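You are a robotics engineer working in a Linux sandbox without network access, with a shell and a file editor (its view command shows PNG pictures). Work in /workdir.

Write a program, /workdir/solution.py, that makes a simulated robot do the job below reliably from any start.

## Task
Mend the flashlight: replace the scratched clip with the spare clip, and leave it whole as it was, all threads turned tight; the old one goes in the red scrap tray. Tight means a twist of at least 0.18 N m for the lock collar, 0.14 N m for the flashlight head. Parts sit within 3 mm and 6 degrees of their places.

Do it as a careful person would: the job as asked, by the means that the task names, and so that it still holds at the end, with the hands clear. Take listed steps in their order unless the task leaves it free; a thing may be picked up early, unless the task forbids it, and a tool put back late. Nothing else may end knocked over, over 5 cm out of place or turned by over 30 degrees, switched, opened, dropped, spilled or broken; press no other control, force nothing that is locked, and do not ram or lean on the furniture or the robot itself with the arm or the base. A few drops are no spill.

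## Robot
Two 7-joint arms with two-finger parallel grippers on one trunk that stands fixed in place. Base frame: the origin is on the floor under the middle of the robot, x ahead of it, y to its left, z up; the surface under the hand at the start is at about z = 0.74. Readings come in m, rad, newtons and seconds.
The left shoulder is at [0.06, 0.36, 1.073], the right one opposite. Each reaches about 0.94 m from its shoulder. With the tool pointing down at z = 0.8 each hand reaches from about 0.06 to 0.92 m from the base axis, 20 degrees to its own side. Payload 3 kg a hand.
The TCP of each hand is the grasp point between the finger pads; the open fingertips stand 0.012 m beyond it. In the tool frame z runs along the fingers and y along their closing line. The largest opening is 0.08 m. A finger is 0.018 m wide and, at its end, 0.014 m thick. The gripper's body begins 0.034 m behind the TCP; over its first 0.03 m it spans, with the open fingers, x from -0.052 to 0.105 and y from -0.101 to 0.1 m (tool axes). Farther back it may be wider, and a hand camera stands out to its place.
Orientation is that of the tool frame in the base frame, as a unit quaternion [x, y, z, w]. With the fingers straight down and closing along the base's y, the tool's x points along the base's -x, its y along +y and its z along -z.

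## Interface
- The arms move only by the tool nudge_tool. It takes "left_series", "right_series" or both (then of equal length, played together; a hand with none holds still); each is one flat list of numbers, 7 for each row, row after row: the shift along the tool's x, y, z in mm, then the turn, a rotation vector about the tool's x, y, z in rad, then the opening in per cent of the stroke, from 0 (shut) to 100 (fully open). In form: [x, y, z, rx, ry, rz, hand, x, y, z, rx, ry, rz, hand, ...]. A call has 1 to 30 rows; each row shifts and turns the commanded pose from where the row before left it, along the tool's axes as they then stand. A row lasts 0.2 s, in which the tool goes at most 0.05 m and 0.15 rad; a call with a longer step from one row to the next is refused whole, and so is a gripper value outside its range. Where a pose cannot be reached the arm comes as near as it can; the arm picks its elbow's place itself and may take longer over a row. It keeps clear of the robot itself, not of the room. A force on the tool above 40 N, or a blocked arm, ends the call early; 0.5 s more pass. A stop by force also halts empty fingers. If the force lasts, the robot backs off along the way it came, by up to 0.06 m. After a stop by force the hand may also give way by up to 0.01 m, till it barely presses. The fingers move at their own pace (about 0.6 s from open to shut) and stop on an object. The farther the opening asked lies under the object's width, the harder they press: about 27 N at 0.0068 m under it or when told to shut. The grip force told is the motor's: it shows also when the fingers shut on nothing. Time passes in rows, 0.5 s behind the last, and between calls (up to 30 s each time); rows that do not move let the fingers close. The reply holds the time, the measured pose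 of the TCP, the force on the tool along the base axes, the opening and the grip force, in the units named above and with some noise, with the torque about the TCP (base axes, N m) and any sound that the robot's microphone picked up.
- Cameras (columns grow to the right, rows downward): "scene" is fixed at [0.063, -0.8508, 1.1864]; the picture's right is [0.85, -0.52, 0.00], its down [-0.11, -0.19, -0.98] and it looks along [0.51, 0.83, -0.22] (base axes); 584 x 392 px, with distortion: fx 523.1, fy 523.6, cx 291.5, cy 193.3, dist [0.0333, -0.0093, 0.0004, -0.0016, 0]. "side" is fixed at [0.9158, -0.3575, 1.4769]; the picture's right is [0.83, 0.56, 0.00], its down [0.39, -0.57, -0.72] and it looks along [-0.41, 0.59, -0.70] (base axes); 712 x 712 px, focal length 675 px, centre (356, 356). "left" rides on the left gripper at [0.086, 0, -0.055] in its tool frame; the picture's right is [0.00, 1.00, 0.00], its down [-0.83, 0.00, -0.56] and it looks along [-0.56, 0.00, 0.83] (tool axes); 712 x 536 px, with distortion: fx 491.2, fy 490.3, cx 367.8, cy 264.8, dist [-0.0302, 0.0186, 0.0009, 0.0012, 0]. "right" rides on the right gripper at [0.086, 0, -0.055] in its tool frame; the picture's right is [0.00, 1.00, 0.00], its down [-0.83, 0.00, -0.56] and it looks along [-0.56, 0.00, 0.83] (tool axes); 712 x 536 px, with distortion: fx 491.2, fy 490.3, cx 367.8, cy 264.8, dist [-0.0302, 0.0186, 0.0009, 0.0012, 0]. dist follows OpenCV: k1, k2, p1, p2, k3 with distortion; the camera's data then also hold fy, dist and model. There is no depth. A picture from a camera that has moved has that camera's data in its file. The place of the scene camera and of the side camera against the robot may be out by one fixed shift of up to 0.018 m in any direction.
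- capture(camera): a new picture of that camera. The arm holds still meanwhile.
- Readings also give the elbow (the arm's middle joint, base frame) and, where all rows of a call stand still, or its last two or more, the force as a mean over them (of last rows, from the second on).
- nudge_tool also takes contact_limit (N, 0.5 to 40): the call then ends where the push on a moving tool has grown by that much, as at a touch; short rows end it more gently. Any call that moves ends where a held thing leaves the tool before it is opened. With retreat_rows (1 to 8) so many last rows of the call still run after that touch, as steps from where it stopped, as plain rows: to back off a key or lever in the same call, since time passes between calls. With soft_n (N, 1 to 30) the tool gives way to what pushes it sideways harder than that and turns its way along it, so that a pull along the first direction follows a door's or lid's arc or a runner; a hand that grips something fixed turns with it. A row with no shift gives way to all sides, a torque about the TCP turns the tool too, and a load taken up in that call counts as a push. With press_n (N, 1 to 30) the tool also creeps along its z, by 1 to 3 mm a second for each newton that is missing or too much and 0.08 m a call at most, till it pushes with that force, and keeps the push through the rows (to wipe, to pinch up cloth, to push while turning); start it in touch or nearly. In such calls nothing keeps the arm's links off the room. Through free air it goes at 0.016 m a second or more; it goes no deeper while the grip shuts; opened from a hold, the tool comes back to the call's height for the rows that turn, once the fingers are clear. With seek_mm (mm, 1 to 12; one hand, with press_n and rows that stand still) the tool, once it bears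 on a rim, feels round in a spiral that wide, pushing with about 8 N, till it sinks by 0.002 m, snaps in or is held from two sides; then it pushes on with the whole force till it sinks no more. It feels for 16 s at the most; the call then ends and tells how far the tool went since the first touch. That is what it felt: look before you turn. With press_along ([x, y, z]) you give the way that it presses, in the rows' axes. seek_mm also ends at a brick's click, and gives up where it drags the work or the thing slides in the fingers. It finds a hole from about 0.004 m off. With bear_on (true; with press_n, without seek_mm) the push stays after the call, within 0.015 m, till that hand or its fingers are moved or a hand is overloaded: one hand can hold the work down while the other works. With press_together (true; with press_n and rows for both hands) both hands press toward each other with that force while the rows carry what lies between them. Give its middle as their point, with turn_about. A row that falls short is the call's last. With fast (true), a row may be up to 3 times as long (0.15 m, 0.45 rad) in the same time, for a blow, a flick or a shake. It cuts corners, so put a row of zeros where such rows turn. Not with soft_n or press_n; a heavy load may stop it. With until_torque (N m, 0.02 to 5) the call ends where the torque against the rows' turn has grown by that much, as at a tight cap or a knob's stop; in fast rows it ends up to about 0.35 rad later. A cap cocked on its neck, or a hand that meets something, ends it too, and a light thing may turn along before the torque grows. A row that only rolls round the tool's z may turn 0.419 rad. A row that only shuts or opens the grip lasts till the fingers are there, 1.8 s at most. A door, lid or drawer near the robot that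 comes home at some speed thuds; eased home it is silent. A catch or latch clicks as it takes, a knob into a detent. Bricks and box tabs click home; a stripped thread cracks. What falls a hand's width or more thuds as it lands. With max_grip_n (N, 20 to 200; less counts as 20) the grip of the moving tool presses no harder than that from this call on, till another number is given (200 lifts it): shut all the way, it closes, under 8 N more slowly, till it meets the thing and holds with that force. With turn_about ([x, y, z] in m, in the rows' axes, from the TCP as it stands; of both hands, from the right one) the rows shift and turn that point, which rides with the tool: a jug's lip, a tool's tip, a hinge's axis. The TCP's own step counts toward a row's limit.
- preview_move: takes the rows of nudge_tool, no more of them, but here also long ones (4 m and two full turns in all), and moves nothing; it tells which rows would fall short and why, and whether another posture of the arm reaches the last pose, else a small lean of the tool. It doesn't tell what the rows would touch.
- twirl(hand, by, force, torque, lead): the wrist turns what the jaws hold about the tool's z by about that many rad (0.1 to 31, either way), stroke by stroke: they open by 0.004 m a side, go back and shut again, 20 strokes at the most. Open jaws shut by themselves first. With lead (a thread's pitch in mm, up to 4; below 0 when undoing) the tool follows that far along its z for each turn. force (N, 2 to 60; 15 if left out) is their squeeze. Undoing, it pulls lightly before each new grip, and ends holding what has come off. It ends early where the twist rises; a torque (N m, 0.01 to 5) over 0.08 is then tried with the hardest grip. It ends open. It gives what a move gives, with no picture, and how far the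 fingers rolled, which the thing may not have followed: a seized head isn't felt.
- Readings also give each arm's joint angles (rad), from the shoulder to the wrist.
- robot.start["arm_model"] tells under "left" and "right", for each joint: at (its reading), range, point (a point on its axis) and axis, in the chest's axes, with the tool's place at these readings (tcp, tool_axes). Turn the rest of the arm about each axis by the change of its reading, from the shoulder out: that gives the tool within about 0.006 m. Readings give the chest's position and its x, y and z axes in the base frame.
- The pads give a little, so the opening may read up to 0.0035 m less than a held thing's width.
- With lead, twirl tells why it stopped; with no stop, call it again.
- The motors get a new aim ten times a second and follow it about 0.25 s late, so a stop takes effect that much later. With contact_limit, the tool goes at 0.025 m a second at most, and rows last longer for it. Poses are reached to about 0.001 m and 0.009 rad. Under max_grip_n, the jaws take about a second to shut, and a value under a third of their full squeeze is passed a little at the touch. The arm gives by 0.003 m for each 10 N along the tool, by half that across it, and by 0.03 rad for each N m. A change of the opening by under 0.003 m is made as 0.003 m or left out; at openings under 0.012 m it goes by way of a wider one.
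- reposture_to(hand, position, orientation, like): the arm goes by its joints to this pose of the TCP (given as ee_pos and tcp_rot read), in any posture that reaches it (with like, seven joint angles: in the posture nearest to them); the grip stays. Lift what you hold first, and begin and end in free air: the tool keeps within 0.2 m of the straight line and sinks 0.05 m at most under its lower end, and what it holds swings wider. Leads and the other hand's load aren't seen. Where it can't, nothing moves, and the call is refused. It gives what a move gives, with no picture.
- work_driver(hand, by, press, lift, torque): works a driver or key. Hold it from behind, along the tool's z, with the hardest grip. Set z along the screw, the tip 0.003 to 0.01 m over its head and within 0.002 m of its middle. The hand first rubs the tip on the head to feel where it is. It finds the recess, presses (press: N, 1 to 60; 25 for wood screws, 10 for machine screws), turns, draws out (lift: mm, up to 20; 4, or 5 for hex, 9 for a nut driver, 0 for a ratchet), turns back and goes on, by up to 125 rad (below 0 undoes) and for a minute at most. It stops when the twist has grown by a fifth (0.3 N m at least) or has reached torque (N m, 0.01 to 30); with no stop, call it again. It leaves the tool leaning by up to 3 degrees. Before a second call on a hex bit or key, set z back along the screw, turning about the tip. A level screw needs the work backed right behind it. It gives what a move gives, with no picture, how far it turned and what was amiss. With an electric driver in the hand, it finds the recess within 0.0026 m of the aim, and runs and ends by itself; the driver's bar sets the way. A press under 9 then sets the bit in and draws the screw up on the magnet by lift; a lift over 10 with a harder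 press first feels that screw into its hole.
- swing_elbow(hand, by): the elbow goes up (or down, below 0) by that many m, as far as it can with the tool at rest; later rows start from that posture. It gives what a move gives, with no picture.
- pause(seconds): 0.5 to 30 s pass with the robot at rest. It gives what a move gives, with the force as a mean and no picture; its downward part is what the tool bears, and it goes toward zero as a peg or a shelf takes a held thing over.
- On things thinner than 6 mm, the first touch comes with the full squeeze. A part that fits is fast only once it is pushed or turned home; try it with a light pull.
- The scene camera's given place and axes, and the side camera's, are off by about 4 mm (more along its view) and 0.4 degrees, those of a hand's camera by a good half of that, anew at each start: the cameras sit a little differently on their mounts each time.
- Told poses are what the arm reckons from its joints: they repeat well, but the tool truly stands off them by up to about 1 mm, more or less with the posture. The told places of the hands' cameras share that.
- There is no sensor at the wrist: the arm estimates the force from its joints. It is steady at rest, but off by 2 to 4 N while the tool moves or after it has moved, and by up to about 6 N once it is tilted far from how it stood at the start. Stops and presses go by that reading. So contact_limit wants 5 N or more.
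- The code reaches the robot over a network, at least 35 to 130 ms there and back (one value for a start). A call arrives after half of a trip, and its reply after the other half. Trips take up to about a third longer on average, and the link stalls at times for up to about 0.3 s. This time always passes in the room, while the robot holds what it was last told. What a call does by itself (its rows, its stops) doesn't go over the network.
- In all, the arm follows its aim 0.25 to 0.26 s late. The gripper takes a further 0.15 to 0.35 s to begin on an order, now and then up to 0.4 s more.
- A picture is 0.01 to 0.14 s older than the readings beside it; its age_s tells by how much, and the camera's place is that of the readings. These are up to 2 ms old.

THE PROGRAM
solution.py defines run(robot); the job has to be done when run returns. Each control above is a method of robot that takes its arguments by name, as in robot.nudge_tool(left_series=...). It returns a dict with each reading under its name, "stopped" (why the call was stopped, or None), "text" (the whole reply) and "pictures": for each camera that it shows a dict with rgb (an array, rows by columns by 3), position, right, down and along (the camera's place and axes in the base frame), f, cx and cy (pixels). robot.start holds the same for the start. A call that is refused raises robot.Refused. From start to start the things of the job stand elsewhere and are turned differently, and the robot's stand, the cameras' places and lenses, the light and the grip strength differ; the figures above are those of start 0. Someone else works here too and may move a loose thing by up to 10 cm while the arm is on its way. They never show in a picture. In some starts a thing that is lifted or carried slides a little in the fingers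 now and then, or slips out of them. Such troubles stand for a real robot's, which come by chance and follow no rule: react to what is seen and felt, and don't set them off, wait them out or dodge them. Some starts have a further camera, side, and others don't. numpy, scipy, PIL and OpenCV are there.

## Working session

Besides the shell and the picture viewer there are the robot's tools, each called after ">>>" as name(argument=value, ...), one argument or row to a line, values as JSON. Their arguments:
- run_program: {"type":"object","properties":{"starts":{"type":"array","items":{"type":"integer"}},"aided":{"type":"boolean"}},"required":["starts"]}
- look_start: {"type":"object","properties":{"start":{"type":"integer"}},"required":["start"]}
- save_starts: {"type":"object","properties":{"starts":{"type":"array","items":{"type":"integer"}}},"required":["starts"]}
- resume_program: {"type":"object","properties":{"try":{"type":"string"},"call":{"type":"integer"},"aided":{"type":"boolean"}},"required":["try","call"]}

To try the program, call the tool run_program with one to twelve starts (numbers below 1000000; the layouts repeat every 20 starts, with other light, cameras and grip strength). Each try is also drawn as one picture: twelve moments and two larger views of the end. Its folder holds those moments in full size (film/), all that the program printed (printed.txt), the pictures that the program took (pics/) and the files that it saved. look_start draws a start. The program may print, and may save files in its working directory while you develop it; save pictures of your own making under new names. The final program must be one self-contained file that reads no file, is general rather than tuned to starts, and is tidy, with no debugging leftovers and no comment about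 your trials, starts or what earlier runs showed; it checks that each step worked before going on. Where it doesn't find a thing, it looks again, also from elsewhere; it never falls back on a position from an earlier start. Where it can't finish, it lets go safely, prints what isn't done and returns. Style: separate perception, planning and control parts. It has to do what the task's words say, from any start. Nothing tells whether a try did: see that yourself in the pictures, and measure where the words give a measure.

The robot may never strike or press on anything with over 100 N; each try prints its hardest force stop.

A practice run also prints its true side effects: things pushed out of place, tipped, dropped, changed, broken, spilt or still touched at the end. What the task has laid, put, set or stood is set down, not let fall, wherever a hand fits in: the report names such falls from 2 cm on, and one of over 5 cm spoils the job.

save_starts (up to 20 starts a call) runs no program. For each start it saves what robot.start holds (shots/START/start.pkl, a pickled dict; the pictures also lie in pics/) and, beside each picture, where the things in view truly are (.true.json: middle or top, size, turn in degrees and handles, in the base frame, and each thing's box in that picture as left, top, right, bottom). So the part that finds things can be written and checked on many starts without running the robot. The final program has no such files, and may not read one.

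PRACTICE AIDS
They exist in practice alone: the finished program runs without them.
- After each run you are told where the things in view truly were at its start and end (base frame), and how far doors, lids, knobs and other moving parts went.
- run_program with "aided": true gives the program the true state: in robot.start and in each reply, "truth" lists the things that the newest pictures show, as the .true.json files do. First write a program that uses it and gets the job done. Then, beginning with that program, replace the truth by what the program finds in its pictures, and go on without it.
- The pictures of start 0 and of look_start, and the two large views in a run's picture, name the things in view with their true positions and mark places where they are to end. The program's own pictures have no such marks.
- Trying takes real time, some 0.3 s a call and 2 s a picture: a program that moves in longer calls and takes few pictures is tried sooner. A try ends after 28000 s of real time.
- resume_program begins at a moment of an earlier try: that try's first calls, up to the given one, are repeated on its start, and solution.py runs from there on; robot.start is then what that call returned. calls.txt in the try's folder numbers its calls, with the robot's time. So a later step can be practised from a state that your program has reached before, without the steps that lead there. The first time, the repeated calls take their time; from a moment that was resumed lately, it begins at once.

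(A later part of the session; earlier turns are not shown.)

View /workdir/view/a.png

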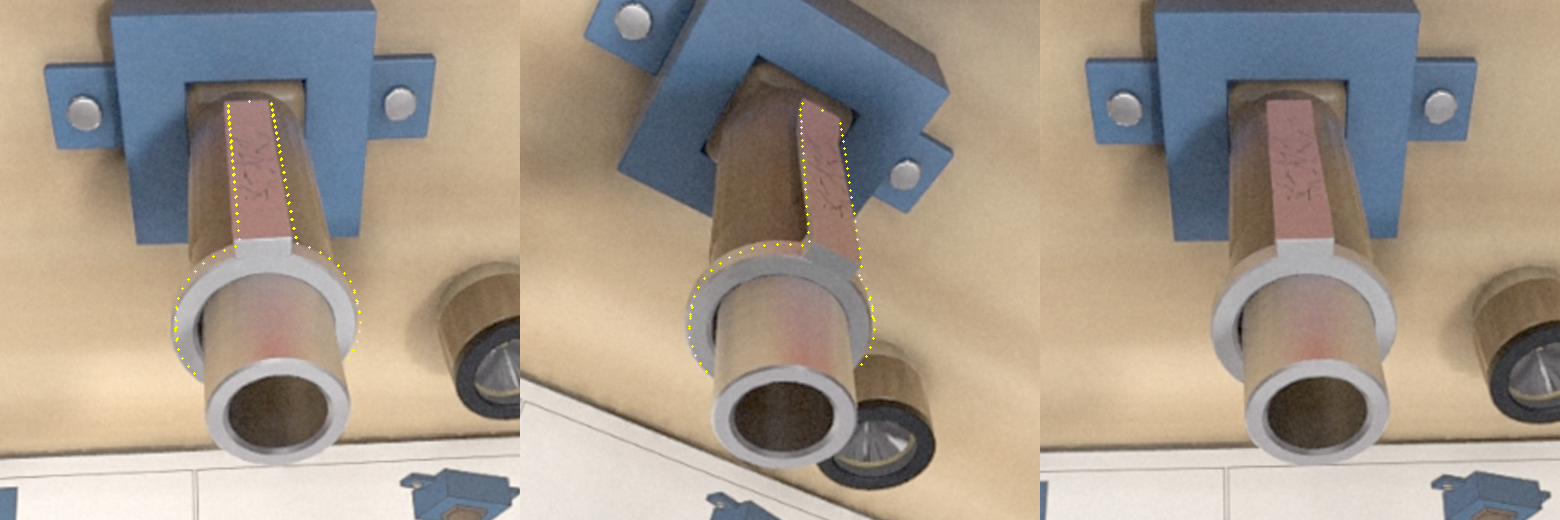

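```bash
cd /workdir; wc -l src/*.py
```

```text
  129 src/10_geometry.py
  144 src/20_models.py
  208 src/30_view.py
  244 src/40_things.py
  222 src/45_scene.py
  329 src/50_plan.py
  107 src/60_arm.py
  569 src/70_job.py
 1952 total
```

```bash
cd /workdir; cat src/10_geometry.py src/20_models.py src/30_view.py
```

```text
"""Mend the flashlight: swap its scratched pocket clip for the spare one.

The barrel stands in a bolted fixture. On its neck sit, from below: the clip, the orange grip
ring, the green lanyard ring and the lock collar, which carries the lamp module and the head.
Turning the head unscrews head, lamp and collar as one piece, called the top here. The robot
parks the top and both rings on the bench, lays the old clip in the tray, fits the spare clip,
and builds the flashlight up again.

Lengths are in metres, angles in radians, poses are 4 x 4 matrices in the base frame.
"""

from dataclasses import dataclass
from functools import cached_property
from itertools import islice, product

import cv2
import numpy as np
from scipy import ndimage
from scipy.spatial.transform import Rotation


class Trouble(Exception):
    """A step did not work."""


# ======================================================================================
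# Geometry
# ======================================================================================

MM = 0.001
UP = np.array([0.0, 0.0, 1.0])
TOOL_DOWN = np.diag([-1.0, 1.0, -1.0])


def pose(position=(0, 0, 0), rotation=None):
    matrix = np.eye(4)
    matrix[:3, 3] = position
    if rotation is not None:
        matrix[:3, :3] = rotation
    return matrix


def rotation_about(vector):
    return Rotation.from_rotvec(vector).as_matrix()


def rotation_vector(matrix):
    return Rotation.from_matrix(matrix[:3, :3]).as_rotvec()


def inverse(matrix):
    return pose(-matrix[:3, :3].T @ matrix[:3, 3], matrix[:3, :3].T)


def apply(matrix, points):
    return np.asarray(points) @ matrix[:3, :3].T + matrix[:3, 3]


def shifted(matrix, shift):
    return pose(matrix[:3, 3] + shift, matrix[:3, :3])


def raised(matrix, height):
    return shifted(matrix, height * UP)


def moved(matrix, change):
    """A pose shifted by three numbers and turned about its own origin by three more."""
    return pose(matrix[:3, 3] + change[:3], rotation_about(change[3:]) @ matrix[:3, :3])


def upright(xy, z, yaw=0.0):
    """Pose of a part whose axis is vertical."""
    return pose((xy[0], xy[1], z), rotation_about(yaw * UP))


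def tool_pose(position, yaw=0.0, lean=0.0):
    """Tool pointing down; a positive lean points the fingers away from the hand's camera."""
    return pose(position, rotation_about(yaw * UP) @ rotation_about((0, -lean, 0)) @ TOOL_DOWN)


def swung(matrix, pivot, turn):
    """A pose turned by a rotation vector about a point."""
    return pose(pivot, rotation_about(turn)) @ shifted(matrix, -np.asarray(pivot))


def spaced(start, end, step):
    """Values after start up to end, at most step apart."""
    return np.linspace(start, end, int(abs(end - start) / step) + 2)[1:]


def wrap(angle, period=2 * np.pi):
    return (angle + period / 2) % period - period / 2


def heading(vector):
    return float(np.arctan2(vector[1], vector[0]))


def direction(angle):
    return np.array([np.cos(angle), np.sin(angle)])


def part_yaw(matrix):
    return heading(matrix[:3, 0])


def tool_yaw(matrix):
    return heading(matrix[:3, 1]) - np.pi / 2


def tilt(matrix):
    """Angle between a part's axis and the vertical."""
    return float(np.arccos(np.clip(matrix[2, 2], -1, 1)))


def lean_of(tool):
    """Angle between the fingers and straight down."""
    return np.pi - tilt(tool)


def distance(a, b):
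    return float(np.linalg.norm(np.asarray(a) - np.asarray(b)))


def turn_between(a, b):
    return float(np.linalg.norm(rotation_vector(a[:3, :3].T @ b[:3, :3])))


# ======================================================================================
# Shapes of the things (profiles and corners in millimetres)
# ======================================================================================


def quads(grid):
    corners = [grid[:-1, :-1], grid[:-1, 1:], grid[1:, 1:], grid[1:, :-1]]
    return np.stack(corners, 2).reshape(-1, 4, 3) * MM


def lathe(profile, centre=(0, 0), sides=48):
    """Faces of the solid swept by a list of (radius, height) round a vertical axis."""
    circle = direction(np.linspace(0, 2 * np.pi, sides + 1)).T
    return quads(np.array([[(*(centre + radius * spoke), z) for spoke in circle] for radius, z in profile]))


def tube(inner, outer, height, bevel, centre=(0, 0), sides=48):
    """A ring whose hole is bevelled at both ends."""
    profile = [(outer, 0), (outer, height), (inner + bevel, height), (inner, height - bevel),
               (inner, bevel), (inner + bevel, 0), (outer, 0)]
    return lathe(profile, centre, sides)


def slab(half_x, half_y, heights, corner=0.0):
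    """A rectangular block with round corners; with a single height, a flat plate."""
    bend = direction(np.linspace(0, np.pi / 2, 4)).T * corner + (half_x - corner, half_y - corner)
    quarter = np.vstack([np.linspace((half_x, 0), bend[0], 7)[:-1], bend[:-1],
                         np.linspace(bend[-1], (0, half_y), 7)[:-1]])
    half = np.vstack([quarter, [(0, half_y)], quarter[:0:-1] * (-1, 1)])
    rim = np.vstack([half, -half, half[:1]])
    layers = [(0, heights[0])] + [(1, z) for z in heights] + [(0, heights[-1])]
    return quads(np.array([[(*(scale * point), z) for point in rim] for scale, z in layers]))


def clip_leg(top):
    section = [(-19.3, -4.9), (-19.3, 4.9), (-17.5, 4.9), (-17.5, -4.9), (-19.3, -4.9)]
    return quads(np.array([[(x, y, z) for x, y in section] for z in np.linspace(-56, top, 21)]))


def box(xs, ys, zs):
    return np.array([(x, y, z) for x in xs for y in ys for z in zs], float) * MM


class Shape:
    """Faces of one colour, or of none in particular, with their edges."""

    def __init__(self, colour, *pieces):
        self.colour = colour
        self.faces = np.concatenate(pieces)
        edges = np.stack([self.faces, np.roll(self.faces, 1, axis=1)], 2).reshape(-1, 2, 3)
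        _, first = np.unique(edges.mean(1).round(6) + 0.0, axis=0, return_index=True)
        self.edges = edges[first]
        self.points = self.edges.mean(1)


def finger_blocks(gap):
    """Corners, in the tool frame, of the convex blocks that make up both fingers."""
    half = gap / 2 / MM
    for sign in (-1, 1):
        yield box((-10, 10), (sign * (half - 0.3), sign * (half + 17)), (-9, 13))
        yield np.vstack([box((-12, 12), (sign * (half + 5), sign * (half + 18)), (-6,)),
                         box((-13, 13), (sign * (half + 5), sign * (half + 30)), (-36,))])


def column(*profile):
    """A rough solid of revolution, for what hides or blocks other things."""
    return lathe([(0, profile[0][1]), *profile, (0, profile[-1][1])], sides=24)


BENCH = 0.74
NECK_TOP = BENCH + 0.132
PEG_SEAT = BENCH + 0.076
TRAY_FLOOR = BENCH + 0.004
THREAD_PITCH = 0.001
THREAD_LENGTH = 0.003
THREAD_DRAG = np.radians(1)  # how far tightening the top turns the rings under it

FIXTURE = Shape("blue", slab(32, 32, [25.8]), slab(12, 54, [4]))
FIXTURE_TOP = Shape("blue", slab(32, 32, [25.8]))
TRAY = Shape("red", slab(55, 45, [0, 25], 10))
BEZEL = Shape("black", lathe([(0, 33.3), (20.3, 33.3), (20.3, 37.6), (19.9, 38), (0, 38)]))
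BEZEL_RIM = Shape(None, lathe([(14.8, 35.4), (14.8, 38), (19.9, 38), (20.3, 37.6), (20.3, 33.6)]))
BORE = Shape("dark", lathe([(0, -0.8), (8.45, -0.8)]))
EYE = Shape("green", tube(3, 6, 6, 0.5, (0, -21.4), 20))
LANYARD = Shape("green", tube(12.6, 17.3, 6, 1), EYE.faces)
GRIP = Shape("orange", tube(12.5, 21.3, 8, 1.2))
OLD_LEG = Shape("pale", clip_leg(-2))
SPARE_LEG = Shape("dark", clip_leg(-2))
SPARE_RING = Shape("black", tube(12.5, 17.3, 4, 0.4))
OLD_CLIP = Shape("grey", SPARE_RING.faces, clip_leg(4))
SPARE_CLIP = Shape("black", OLD_CLIP.faces)
COLLAR = Shape("grey", column((17.6, 0), (17.6, 11.1)))

PEG_TIP = Shape(None, column((12.2, 4), (12.2, 7)))
PEG_HEAD = Shape(None, column((17.3, 0), (17.3, 4)), PEG_TIP.faces)
HEAD = Shape(None, column((20, 11.1), (20, 33.6), (20.3, 33.6), (20.3, 38)))
TOP = Shape(None, COLLAR.faces, HEAD.faces)
CLIP = Shape(None, OLD_CLIP.faces)
BARREL = Shape(None, column((15, 26), (15, 105), (12, 105), (12, 132)))
FLASHLIGHT = Shape(None, column((20, 26), (20, 108), (22, 109), (22, 161)), EYE.faces + 0.117 * UP)

LEVEL = np.eye(3)
ON_ITS_SIDE = rotation_about((0, -np.pi / 2, 0))
UPSIDE_DOWN = rotation_about((np.pi, 0, 0))
CLIP_LYING = np.radians(56)
CLIP_RESTS = [rotation_about((0, CLIP_LYING, 0)), LEVEL, UPSIDE_DOWN,
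              *(ON_ITS_SIDE @ rotation_about(roll * UP) for roll in np.radians((44, -44, 0)))]


@dataclass(eq=False)
class Part:
    """A piece that the robot handles. Its origin is the middle of its underside."""

    name: str
    look: Shape  # what it is recognised by
    rests: list  # the ways it can lie after a fall, each with what it is then recognised by
    body: Shape
    details: tuple  # the shapes whose outlines tell its pose from close by
    width: float
    seat: float  # height of its origin on the flashlight
    tips: float  # how far the fingertips stay above its origin
    yaws: tuple = ()  # headings of the hand that can take it; none for a round part
    leans: tuple = (0, 10)
    place: str = "flashlight"  # or peg, bench, tray, hand, lost, or astray: found, but not lying properly
    where: np.ndarray = None
    home_yaw: float = 0.0

    @property
    def is_round(self):
        return not self.yaws

    @property
    def height(self):
        return self.body.points[:, 2].max()

    @property
    def askew(self):
        return 0.0 if self.is_round else wrap(part_yaw(self.where) - self.home_yaw)

    def underside(self, where):
        return apply(where, self.body.points)[:, 2].min()

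    def seated(self, xy):
        return upright(xy, self.seat, self.home_yaw)
# ======================================================================================
# Perception: pictures and outlines
# ======================================================================================


def ramp(values, low, high):
    """0 at low, 1 at high; low may be the greater of the two."""
    return np.clip((values - low) / (high - low), 0, 1)


class View:
    """A picture with its camera, and maps that tell how well each pixel fits a colour."""

    def __init__(self, picture, camera=None, tool=None, gap=None):
        self.rgb = cv2.GaussianBlur(picture["rgb"].astype(np.float32), (0, 0), 0.8)
        self.camera = told_camera(picture) if camera is None else camera
        self.tool, self.gap = tool, gap
        self.focal = np.array([picture["f"], picture.get("fy", picture["f"])])
        self.centre = np.array([picture["cx"], picture["cy"]])
        self.distortion = np.array(picture.get("dist", np.zeros(5)), float)
        self.size = np.array(self.rgb.shape[1::-1])

    def project(self, points):
        """Pixels of points; those behind or far beside the camera land far outside."""
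        local = apply(inverse(self.camera), points)
        x, y = np.moveaxis(local[..., :2] / np.maximum(local[..., 2:], 0.005), -1, 0)
        k1, k2, p1, p2, k3 = self.distortion
        r2 = np.minimum(x * x + y * y, 1.5)
        radial = 1 + r2 * (k1 + r2 * (k2 + r2 * k3))
        cross = np.clip(2 * x * y, -1.5, 1.5)
        u = x * radial + p1 * cross + p2 * (r2 + 2 * np.minimum(x * x, 1.5))
        v = y * radial + p2 * cross + p1 * (r2 + 2 * np.minimum(y * y, 1.5))
        pixels = np.stack([u, v], -1) * self.focal + self.centre
        return np.where(local[..., 2:] > 0.005, pixels, -1e4)

    def scale(self, point):
        """Pixels per metre at a point."""
        return self.focal[0] / distance(point, self.camera[:3, 3])

    def on_plane(self, pixel, height):
        """The point at a given height that a pixel shows."""
        ray = self.camera[:3, :3] @ (*(np.subtract(pixel, self.centre) / self.focal), 1.0)
        return self.camera[:3, 3] + ray * (height - self.camera[2, 3]) / min(ray[2], -0.05)

    def sample(self, image, pixels, outside=0.0):
        pixels = np.asarray(pixels, np.float32)
        flat = pixels.reshape(-1, pixels.shape[-2], 2)
        values = cv2.remap(image, flat, None, cv2.INTER_LINEAR,
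                           borderMode=cv2.BORDER_CONSTANT, borderValue=outside)
        return values.reshape(pixels.shape[:-1] + image.shape[2:])

    @cached_property
    def open_view(self):
        mask = np.ones(self.rgb.shape[:2], np.float32)
        if self.tool is not None:
            for corners in finger_blocks(self.gap):
                pixels = self.project(apply(self.tool, corners)).round().astype(np.int32)
                cv2.fillConvexPoly(mask, cv2.convexHull(pixels), 0.0)
        return mask

    @cached_property
    def tones(self):
        """Log red/green, log green/blue and brightness, all relative to the bench's wood."""
        logs = np.log(self.rgb + 4)
        a, b = logs[..., 0] - logs[..., 1], logs[..., 1] - logs[..., 2]
        light = self.rgb.mean(2)
        wood = (a > 0.08) & (a < 0.55) & (b > 0.18) & (b < 0.65) & (light > 80)
        if wood.mean() < 0.02:
            return a - 0.22, b - 0.33, light / 140
        return a - np.median(a[wood]), b - np.median(b[wood]), light / np.median(light[wood])

    @cached_property
    def colours(self):
        a, b, light = self.tones
        lit = ramp(light, 0.04, 0.10)
        maps = {
            "green": ramp(0.75 * b - a, 0.12, 0.36) * ramp(a, 0.05, -0.1) * lit,
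            "orange": ramp(a, 0.18, 0.38) * ramp(b, -0.08, 0.1) * lit,
            "red": ramp(a, 0.30, 0.55) * ramp(b, 0.15, -0.02) * lit,
            "blue": ramp(a + b, -0.68, -0.98) * ramp(b, -0.3, -0.42) * lit,
            "black": ramp(light + 0.3 * np.clip(a + b, -0.55, 0.2), 0.38, 0.08),
            "dark": ramp(np.log(light + 0.02), -0.6, -2.2),
            "pale": ramp(light - 0.8 * (a + b), 0.3, 1.3),
            "grey": ramp(np.hypot(a + 0.2, b + 0.32), 0.32, 0.18) * ramp(light, 0.15, 0.3),
            "white": ramp(b, -0.14, -0.2) * ramp(np.abs(a + 0.16), 0.2, 0.12) * ramp(light, 0.5, 0.7),
            "wood": ramp(np.hypot(a - 0.03, b - 0.03), 0.24, 0.18) * ramp(light, 0.25, 0.4),
        }
        return {name: image.astype(np.float32) for name, image in maps.items()}

    @cached_property
    def paper(self):
        """Mask of large white sheets, with whatever is printed on them."""
        white = ((self.colours["white"] > 0.5) & (self.open_view > 0.5)).astype(np.uint8)
        white = cv2.morphologyEx(white, cv2.MORPH_OPEN, np.ones((7, 7)))
        white = cv2.morphologyEx(white, cv2.MORPH_CLOSE, np.ones((11, 11)))
        mask = np.zeros(white.shape, np.float32)
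        for contour in cv2.findContours(white, cv2.RETR_EXTERNAL, cv2.CHAIN_APPROX_SIMPLE)[0]:
            if cv2.contourArea(contour) > 4000:
                cv2.fillConvexPoly(mask, cv2.convexHull(contour), 1.0)
        return mask


def told_camera(picture):
    axes = np.column_stack([picture["right"], picture["down"], picture["along"]])
    return pose(picture["position"], Rotation.from_matrix(axes).as_matrix())


def paint(view, faces, corner, shape, zoom):
    """Mask of faces (in the base frame) in a zoomed window of the picture."""
    mask = np.zeros(shape, np.uint8)
    pixels = np.clip((view.project(faces) - corner) * zoom, -2e4, 2e4)
    for face in (pixels * 8).round().astype(np.int32):
        cv2.fillConvexPoly(mask, face, 1, shift=3)
    return mask


def outline(view, shape, where, hidden_by=()):
    """Visible outline of a shape: its points, their pixels and the outward normals there."""
    zoom = 3
    ends = view.project(apply(where, shape.edges))
    pixels, along = ends.mean(1), ends[:, 1] - ends[:, 0]
    length = np.linalg.norm(along, axis=1, keepdims=True)
    normals = along[:, ::-1] * (1, -1) / np.maximum(length, 1e-6)
    usable = (length[:, 0] > 0.5) & np.all((pixels > 3) & (pixels < view.size - 4), axis=1)
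    if not usable.any():
        return np.zeros((0, 3)), np.zeros((0, 2)), np.zeros((0, 2))
    points, pixels, normals = shape.points[usable], pixels[usable], normals[usable]
    corner = pixels.min(0) - 8
    window = ((pixels.max(0) + 8 - corner) * zoom).astype(int)[::-1]

    def at(mask, step):
        column, row = ((pixels + step * normals - corner) * zoom).round().astype(int).T
        return mask[row, column].astype(int)

    body = paint(view, apply(where, shape.faces), corner, window, zoom)
    side = at(body, -0.9) - at(body, 0.9)
    keep = (side != 0) & (at(body, -3) - at(body, 3) == side)
    keep &= view.sample(view.open_view, pixels + 3 * side[:, None] * normals) > 0.5
    for other, other_pose in hidden_by:
        cover = paint(view, apply(other_pose, other.faces), corner, window, zoom)
        keep &= at(cover, -4) + at(cover, 0) + at(cover, 4) == 0
    return points[keep], pixels[keep], (normals * side[:, None])[keep]


def find_edges(view, colour, pixels, normals, reach):
    """Along each normal, where the colour ends, and how distinctly (0 to 1).

    Without a colour, as for bright metal, any change in the picture counts.
    """
    steps = np.arange(-reach - 4, reach + 4.1, 0.5)
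    lines = pixels[:, None] + steps[None, :, None] * normals[:, None]
    rgb = np.sqrt(view.sample(view.rgb, lines))
    if colour is None:
        profile = ndimage.uniform_filter1d(rgb, 5, axis=1)
        drop = np.tanh(np.linalg.norm(profile[:, :-8] - profile[:, 8:], axis=2) / 3)
    else:
        profile = ndimage.uniform_filter1d(view.sample(view.colours[colour], lines), 5, axis=1)
        drop = profile[:, :-8] - profile[:, 8:]
    steps = steps[4:-4]
    best = np.argmax(drop * (1 - 0.3 * np.abs(steps) / (reach + 2)), axis=1)
    contrast = ((rgb[:, 3:-5] - rgb[:, 5:-3]) ** 2).sum(2) ** 2
    contrast *= np.abs(steps - steps[best, None]) <= 1.5
    offsets = (contrast * steps).sum(1) / (contrast.sum(1) + 1e-9)
    return offsets, np.clip(drop[np.arange(len(best)), best], 0, 1)


def adjust(sightings, count, reach):
    """Numbers, of about unit size, that lay outlines on the edges in the pictures.

    Each sighting is (view, shape, place, hidden_by), where place gives the shape's pose for a set
    of numbers. One more number allows for blur, which makes things look a little fatter or thinner.
    Also returns the share of the outlines that then lies on an edge.
    """
    numbers, support = np.zeros(count), 0.0
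    for search in (reach, reach, reach / 2, max(reach / 4, 3), 3):
        slopes, offsets, strengths = [], [], []
        for view, shape, place, hidden_by in sightings:
            points, pixels, normals = outline(view, shape, place(numbers), hidden_by)
            if len(points) == 0:
                continue
            offset, strength = find_edges(view, shape.colour, pixels, normals, search)
            here, *nudged = [view.project(apply(place(numbers + step), points))
                             for step in np.vstack([np.zeros(count), 0.01 * np.eye(count)])]
            slopes.append(((np.array(nudged) - here) * normals).sum(2).T / 0.01)
            offsets.append(offset + ((pixels - here) * normals).sum(1))
            strengths.append(strength)
        if sum(map(len, offsets)) < 10:
            return np.zeros(count), 0.0
        slope, offset, strength = np.vstack(slopes), np.hstack(offsets), np.hstack(strengths)
        slope = np.column_stack([slope, np.full(len(slope), 0.6)])
        step = np.zeros(count + 1)
        for width in np.geomspace(search, max(search / 6, 0.7), 8):
            weight = strength / (1 + ((offset - slope @ step) / width) ** 2) ** 2 / 4
            step = np.linalg.solve(slope.T @ (weight[:, None] * slope) + np.eye(count + 1),
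                                   slope.T @ (weight * offset) - (*numbers, 0))
        numbers = numbers + step[:-1]
        support = float(np.mean((np.abs(offset - slope @ step) < 1.5) & (strength > 0.15)))
    return numbers, support


def fit_pose(views, shapes, guess, spread, hidden_by=(), reach=12):
    """Pose of a thing's shapes near guess, and its support; spread bounds three shifts and three turns."""

    def place(numbers):
        return moved(guess, numbers * spread)

    numbers, support = adjust([(view, shape, place, hidden_by) for view in views for shape in shapes], 6, reach)
    return place(numbers), support
```

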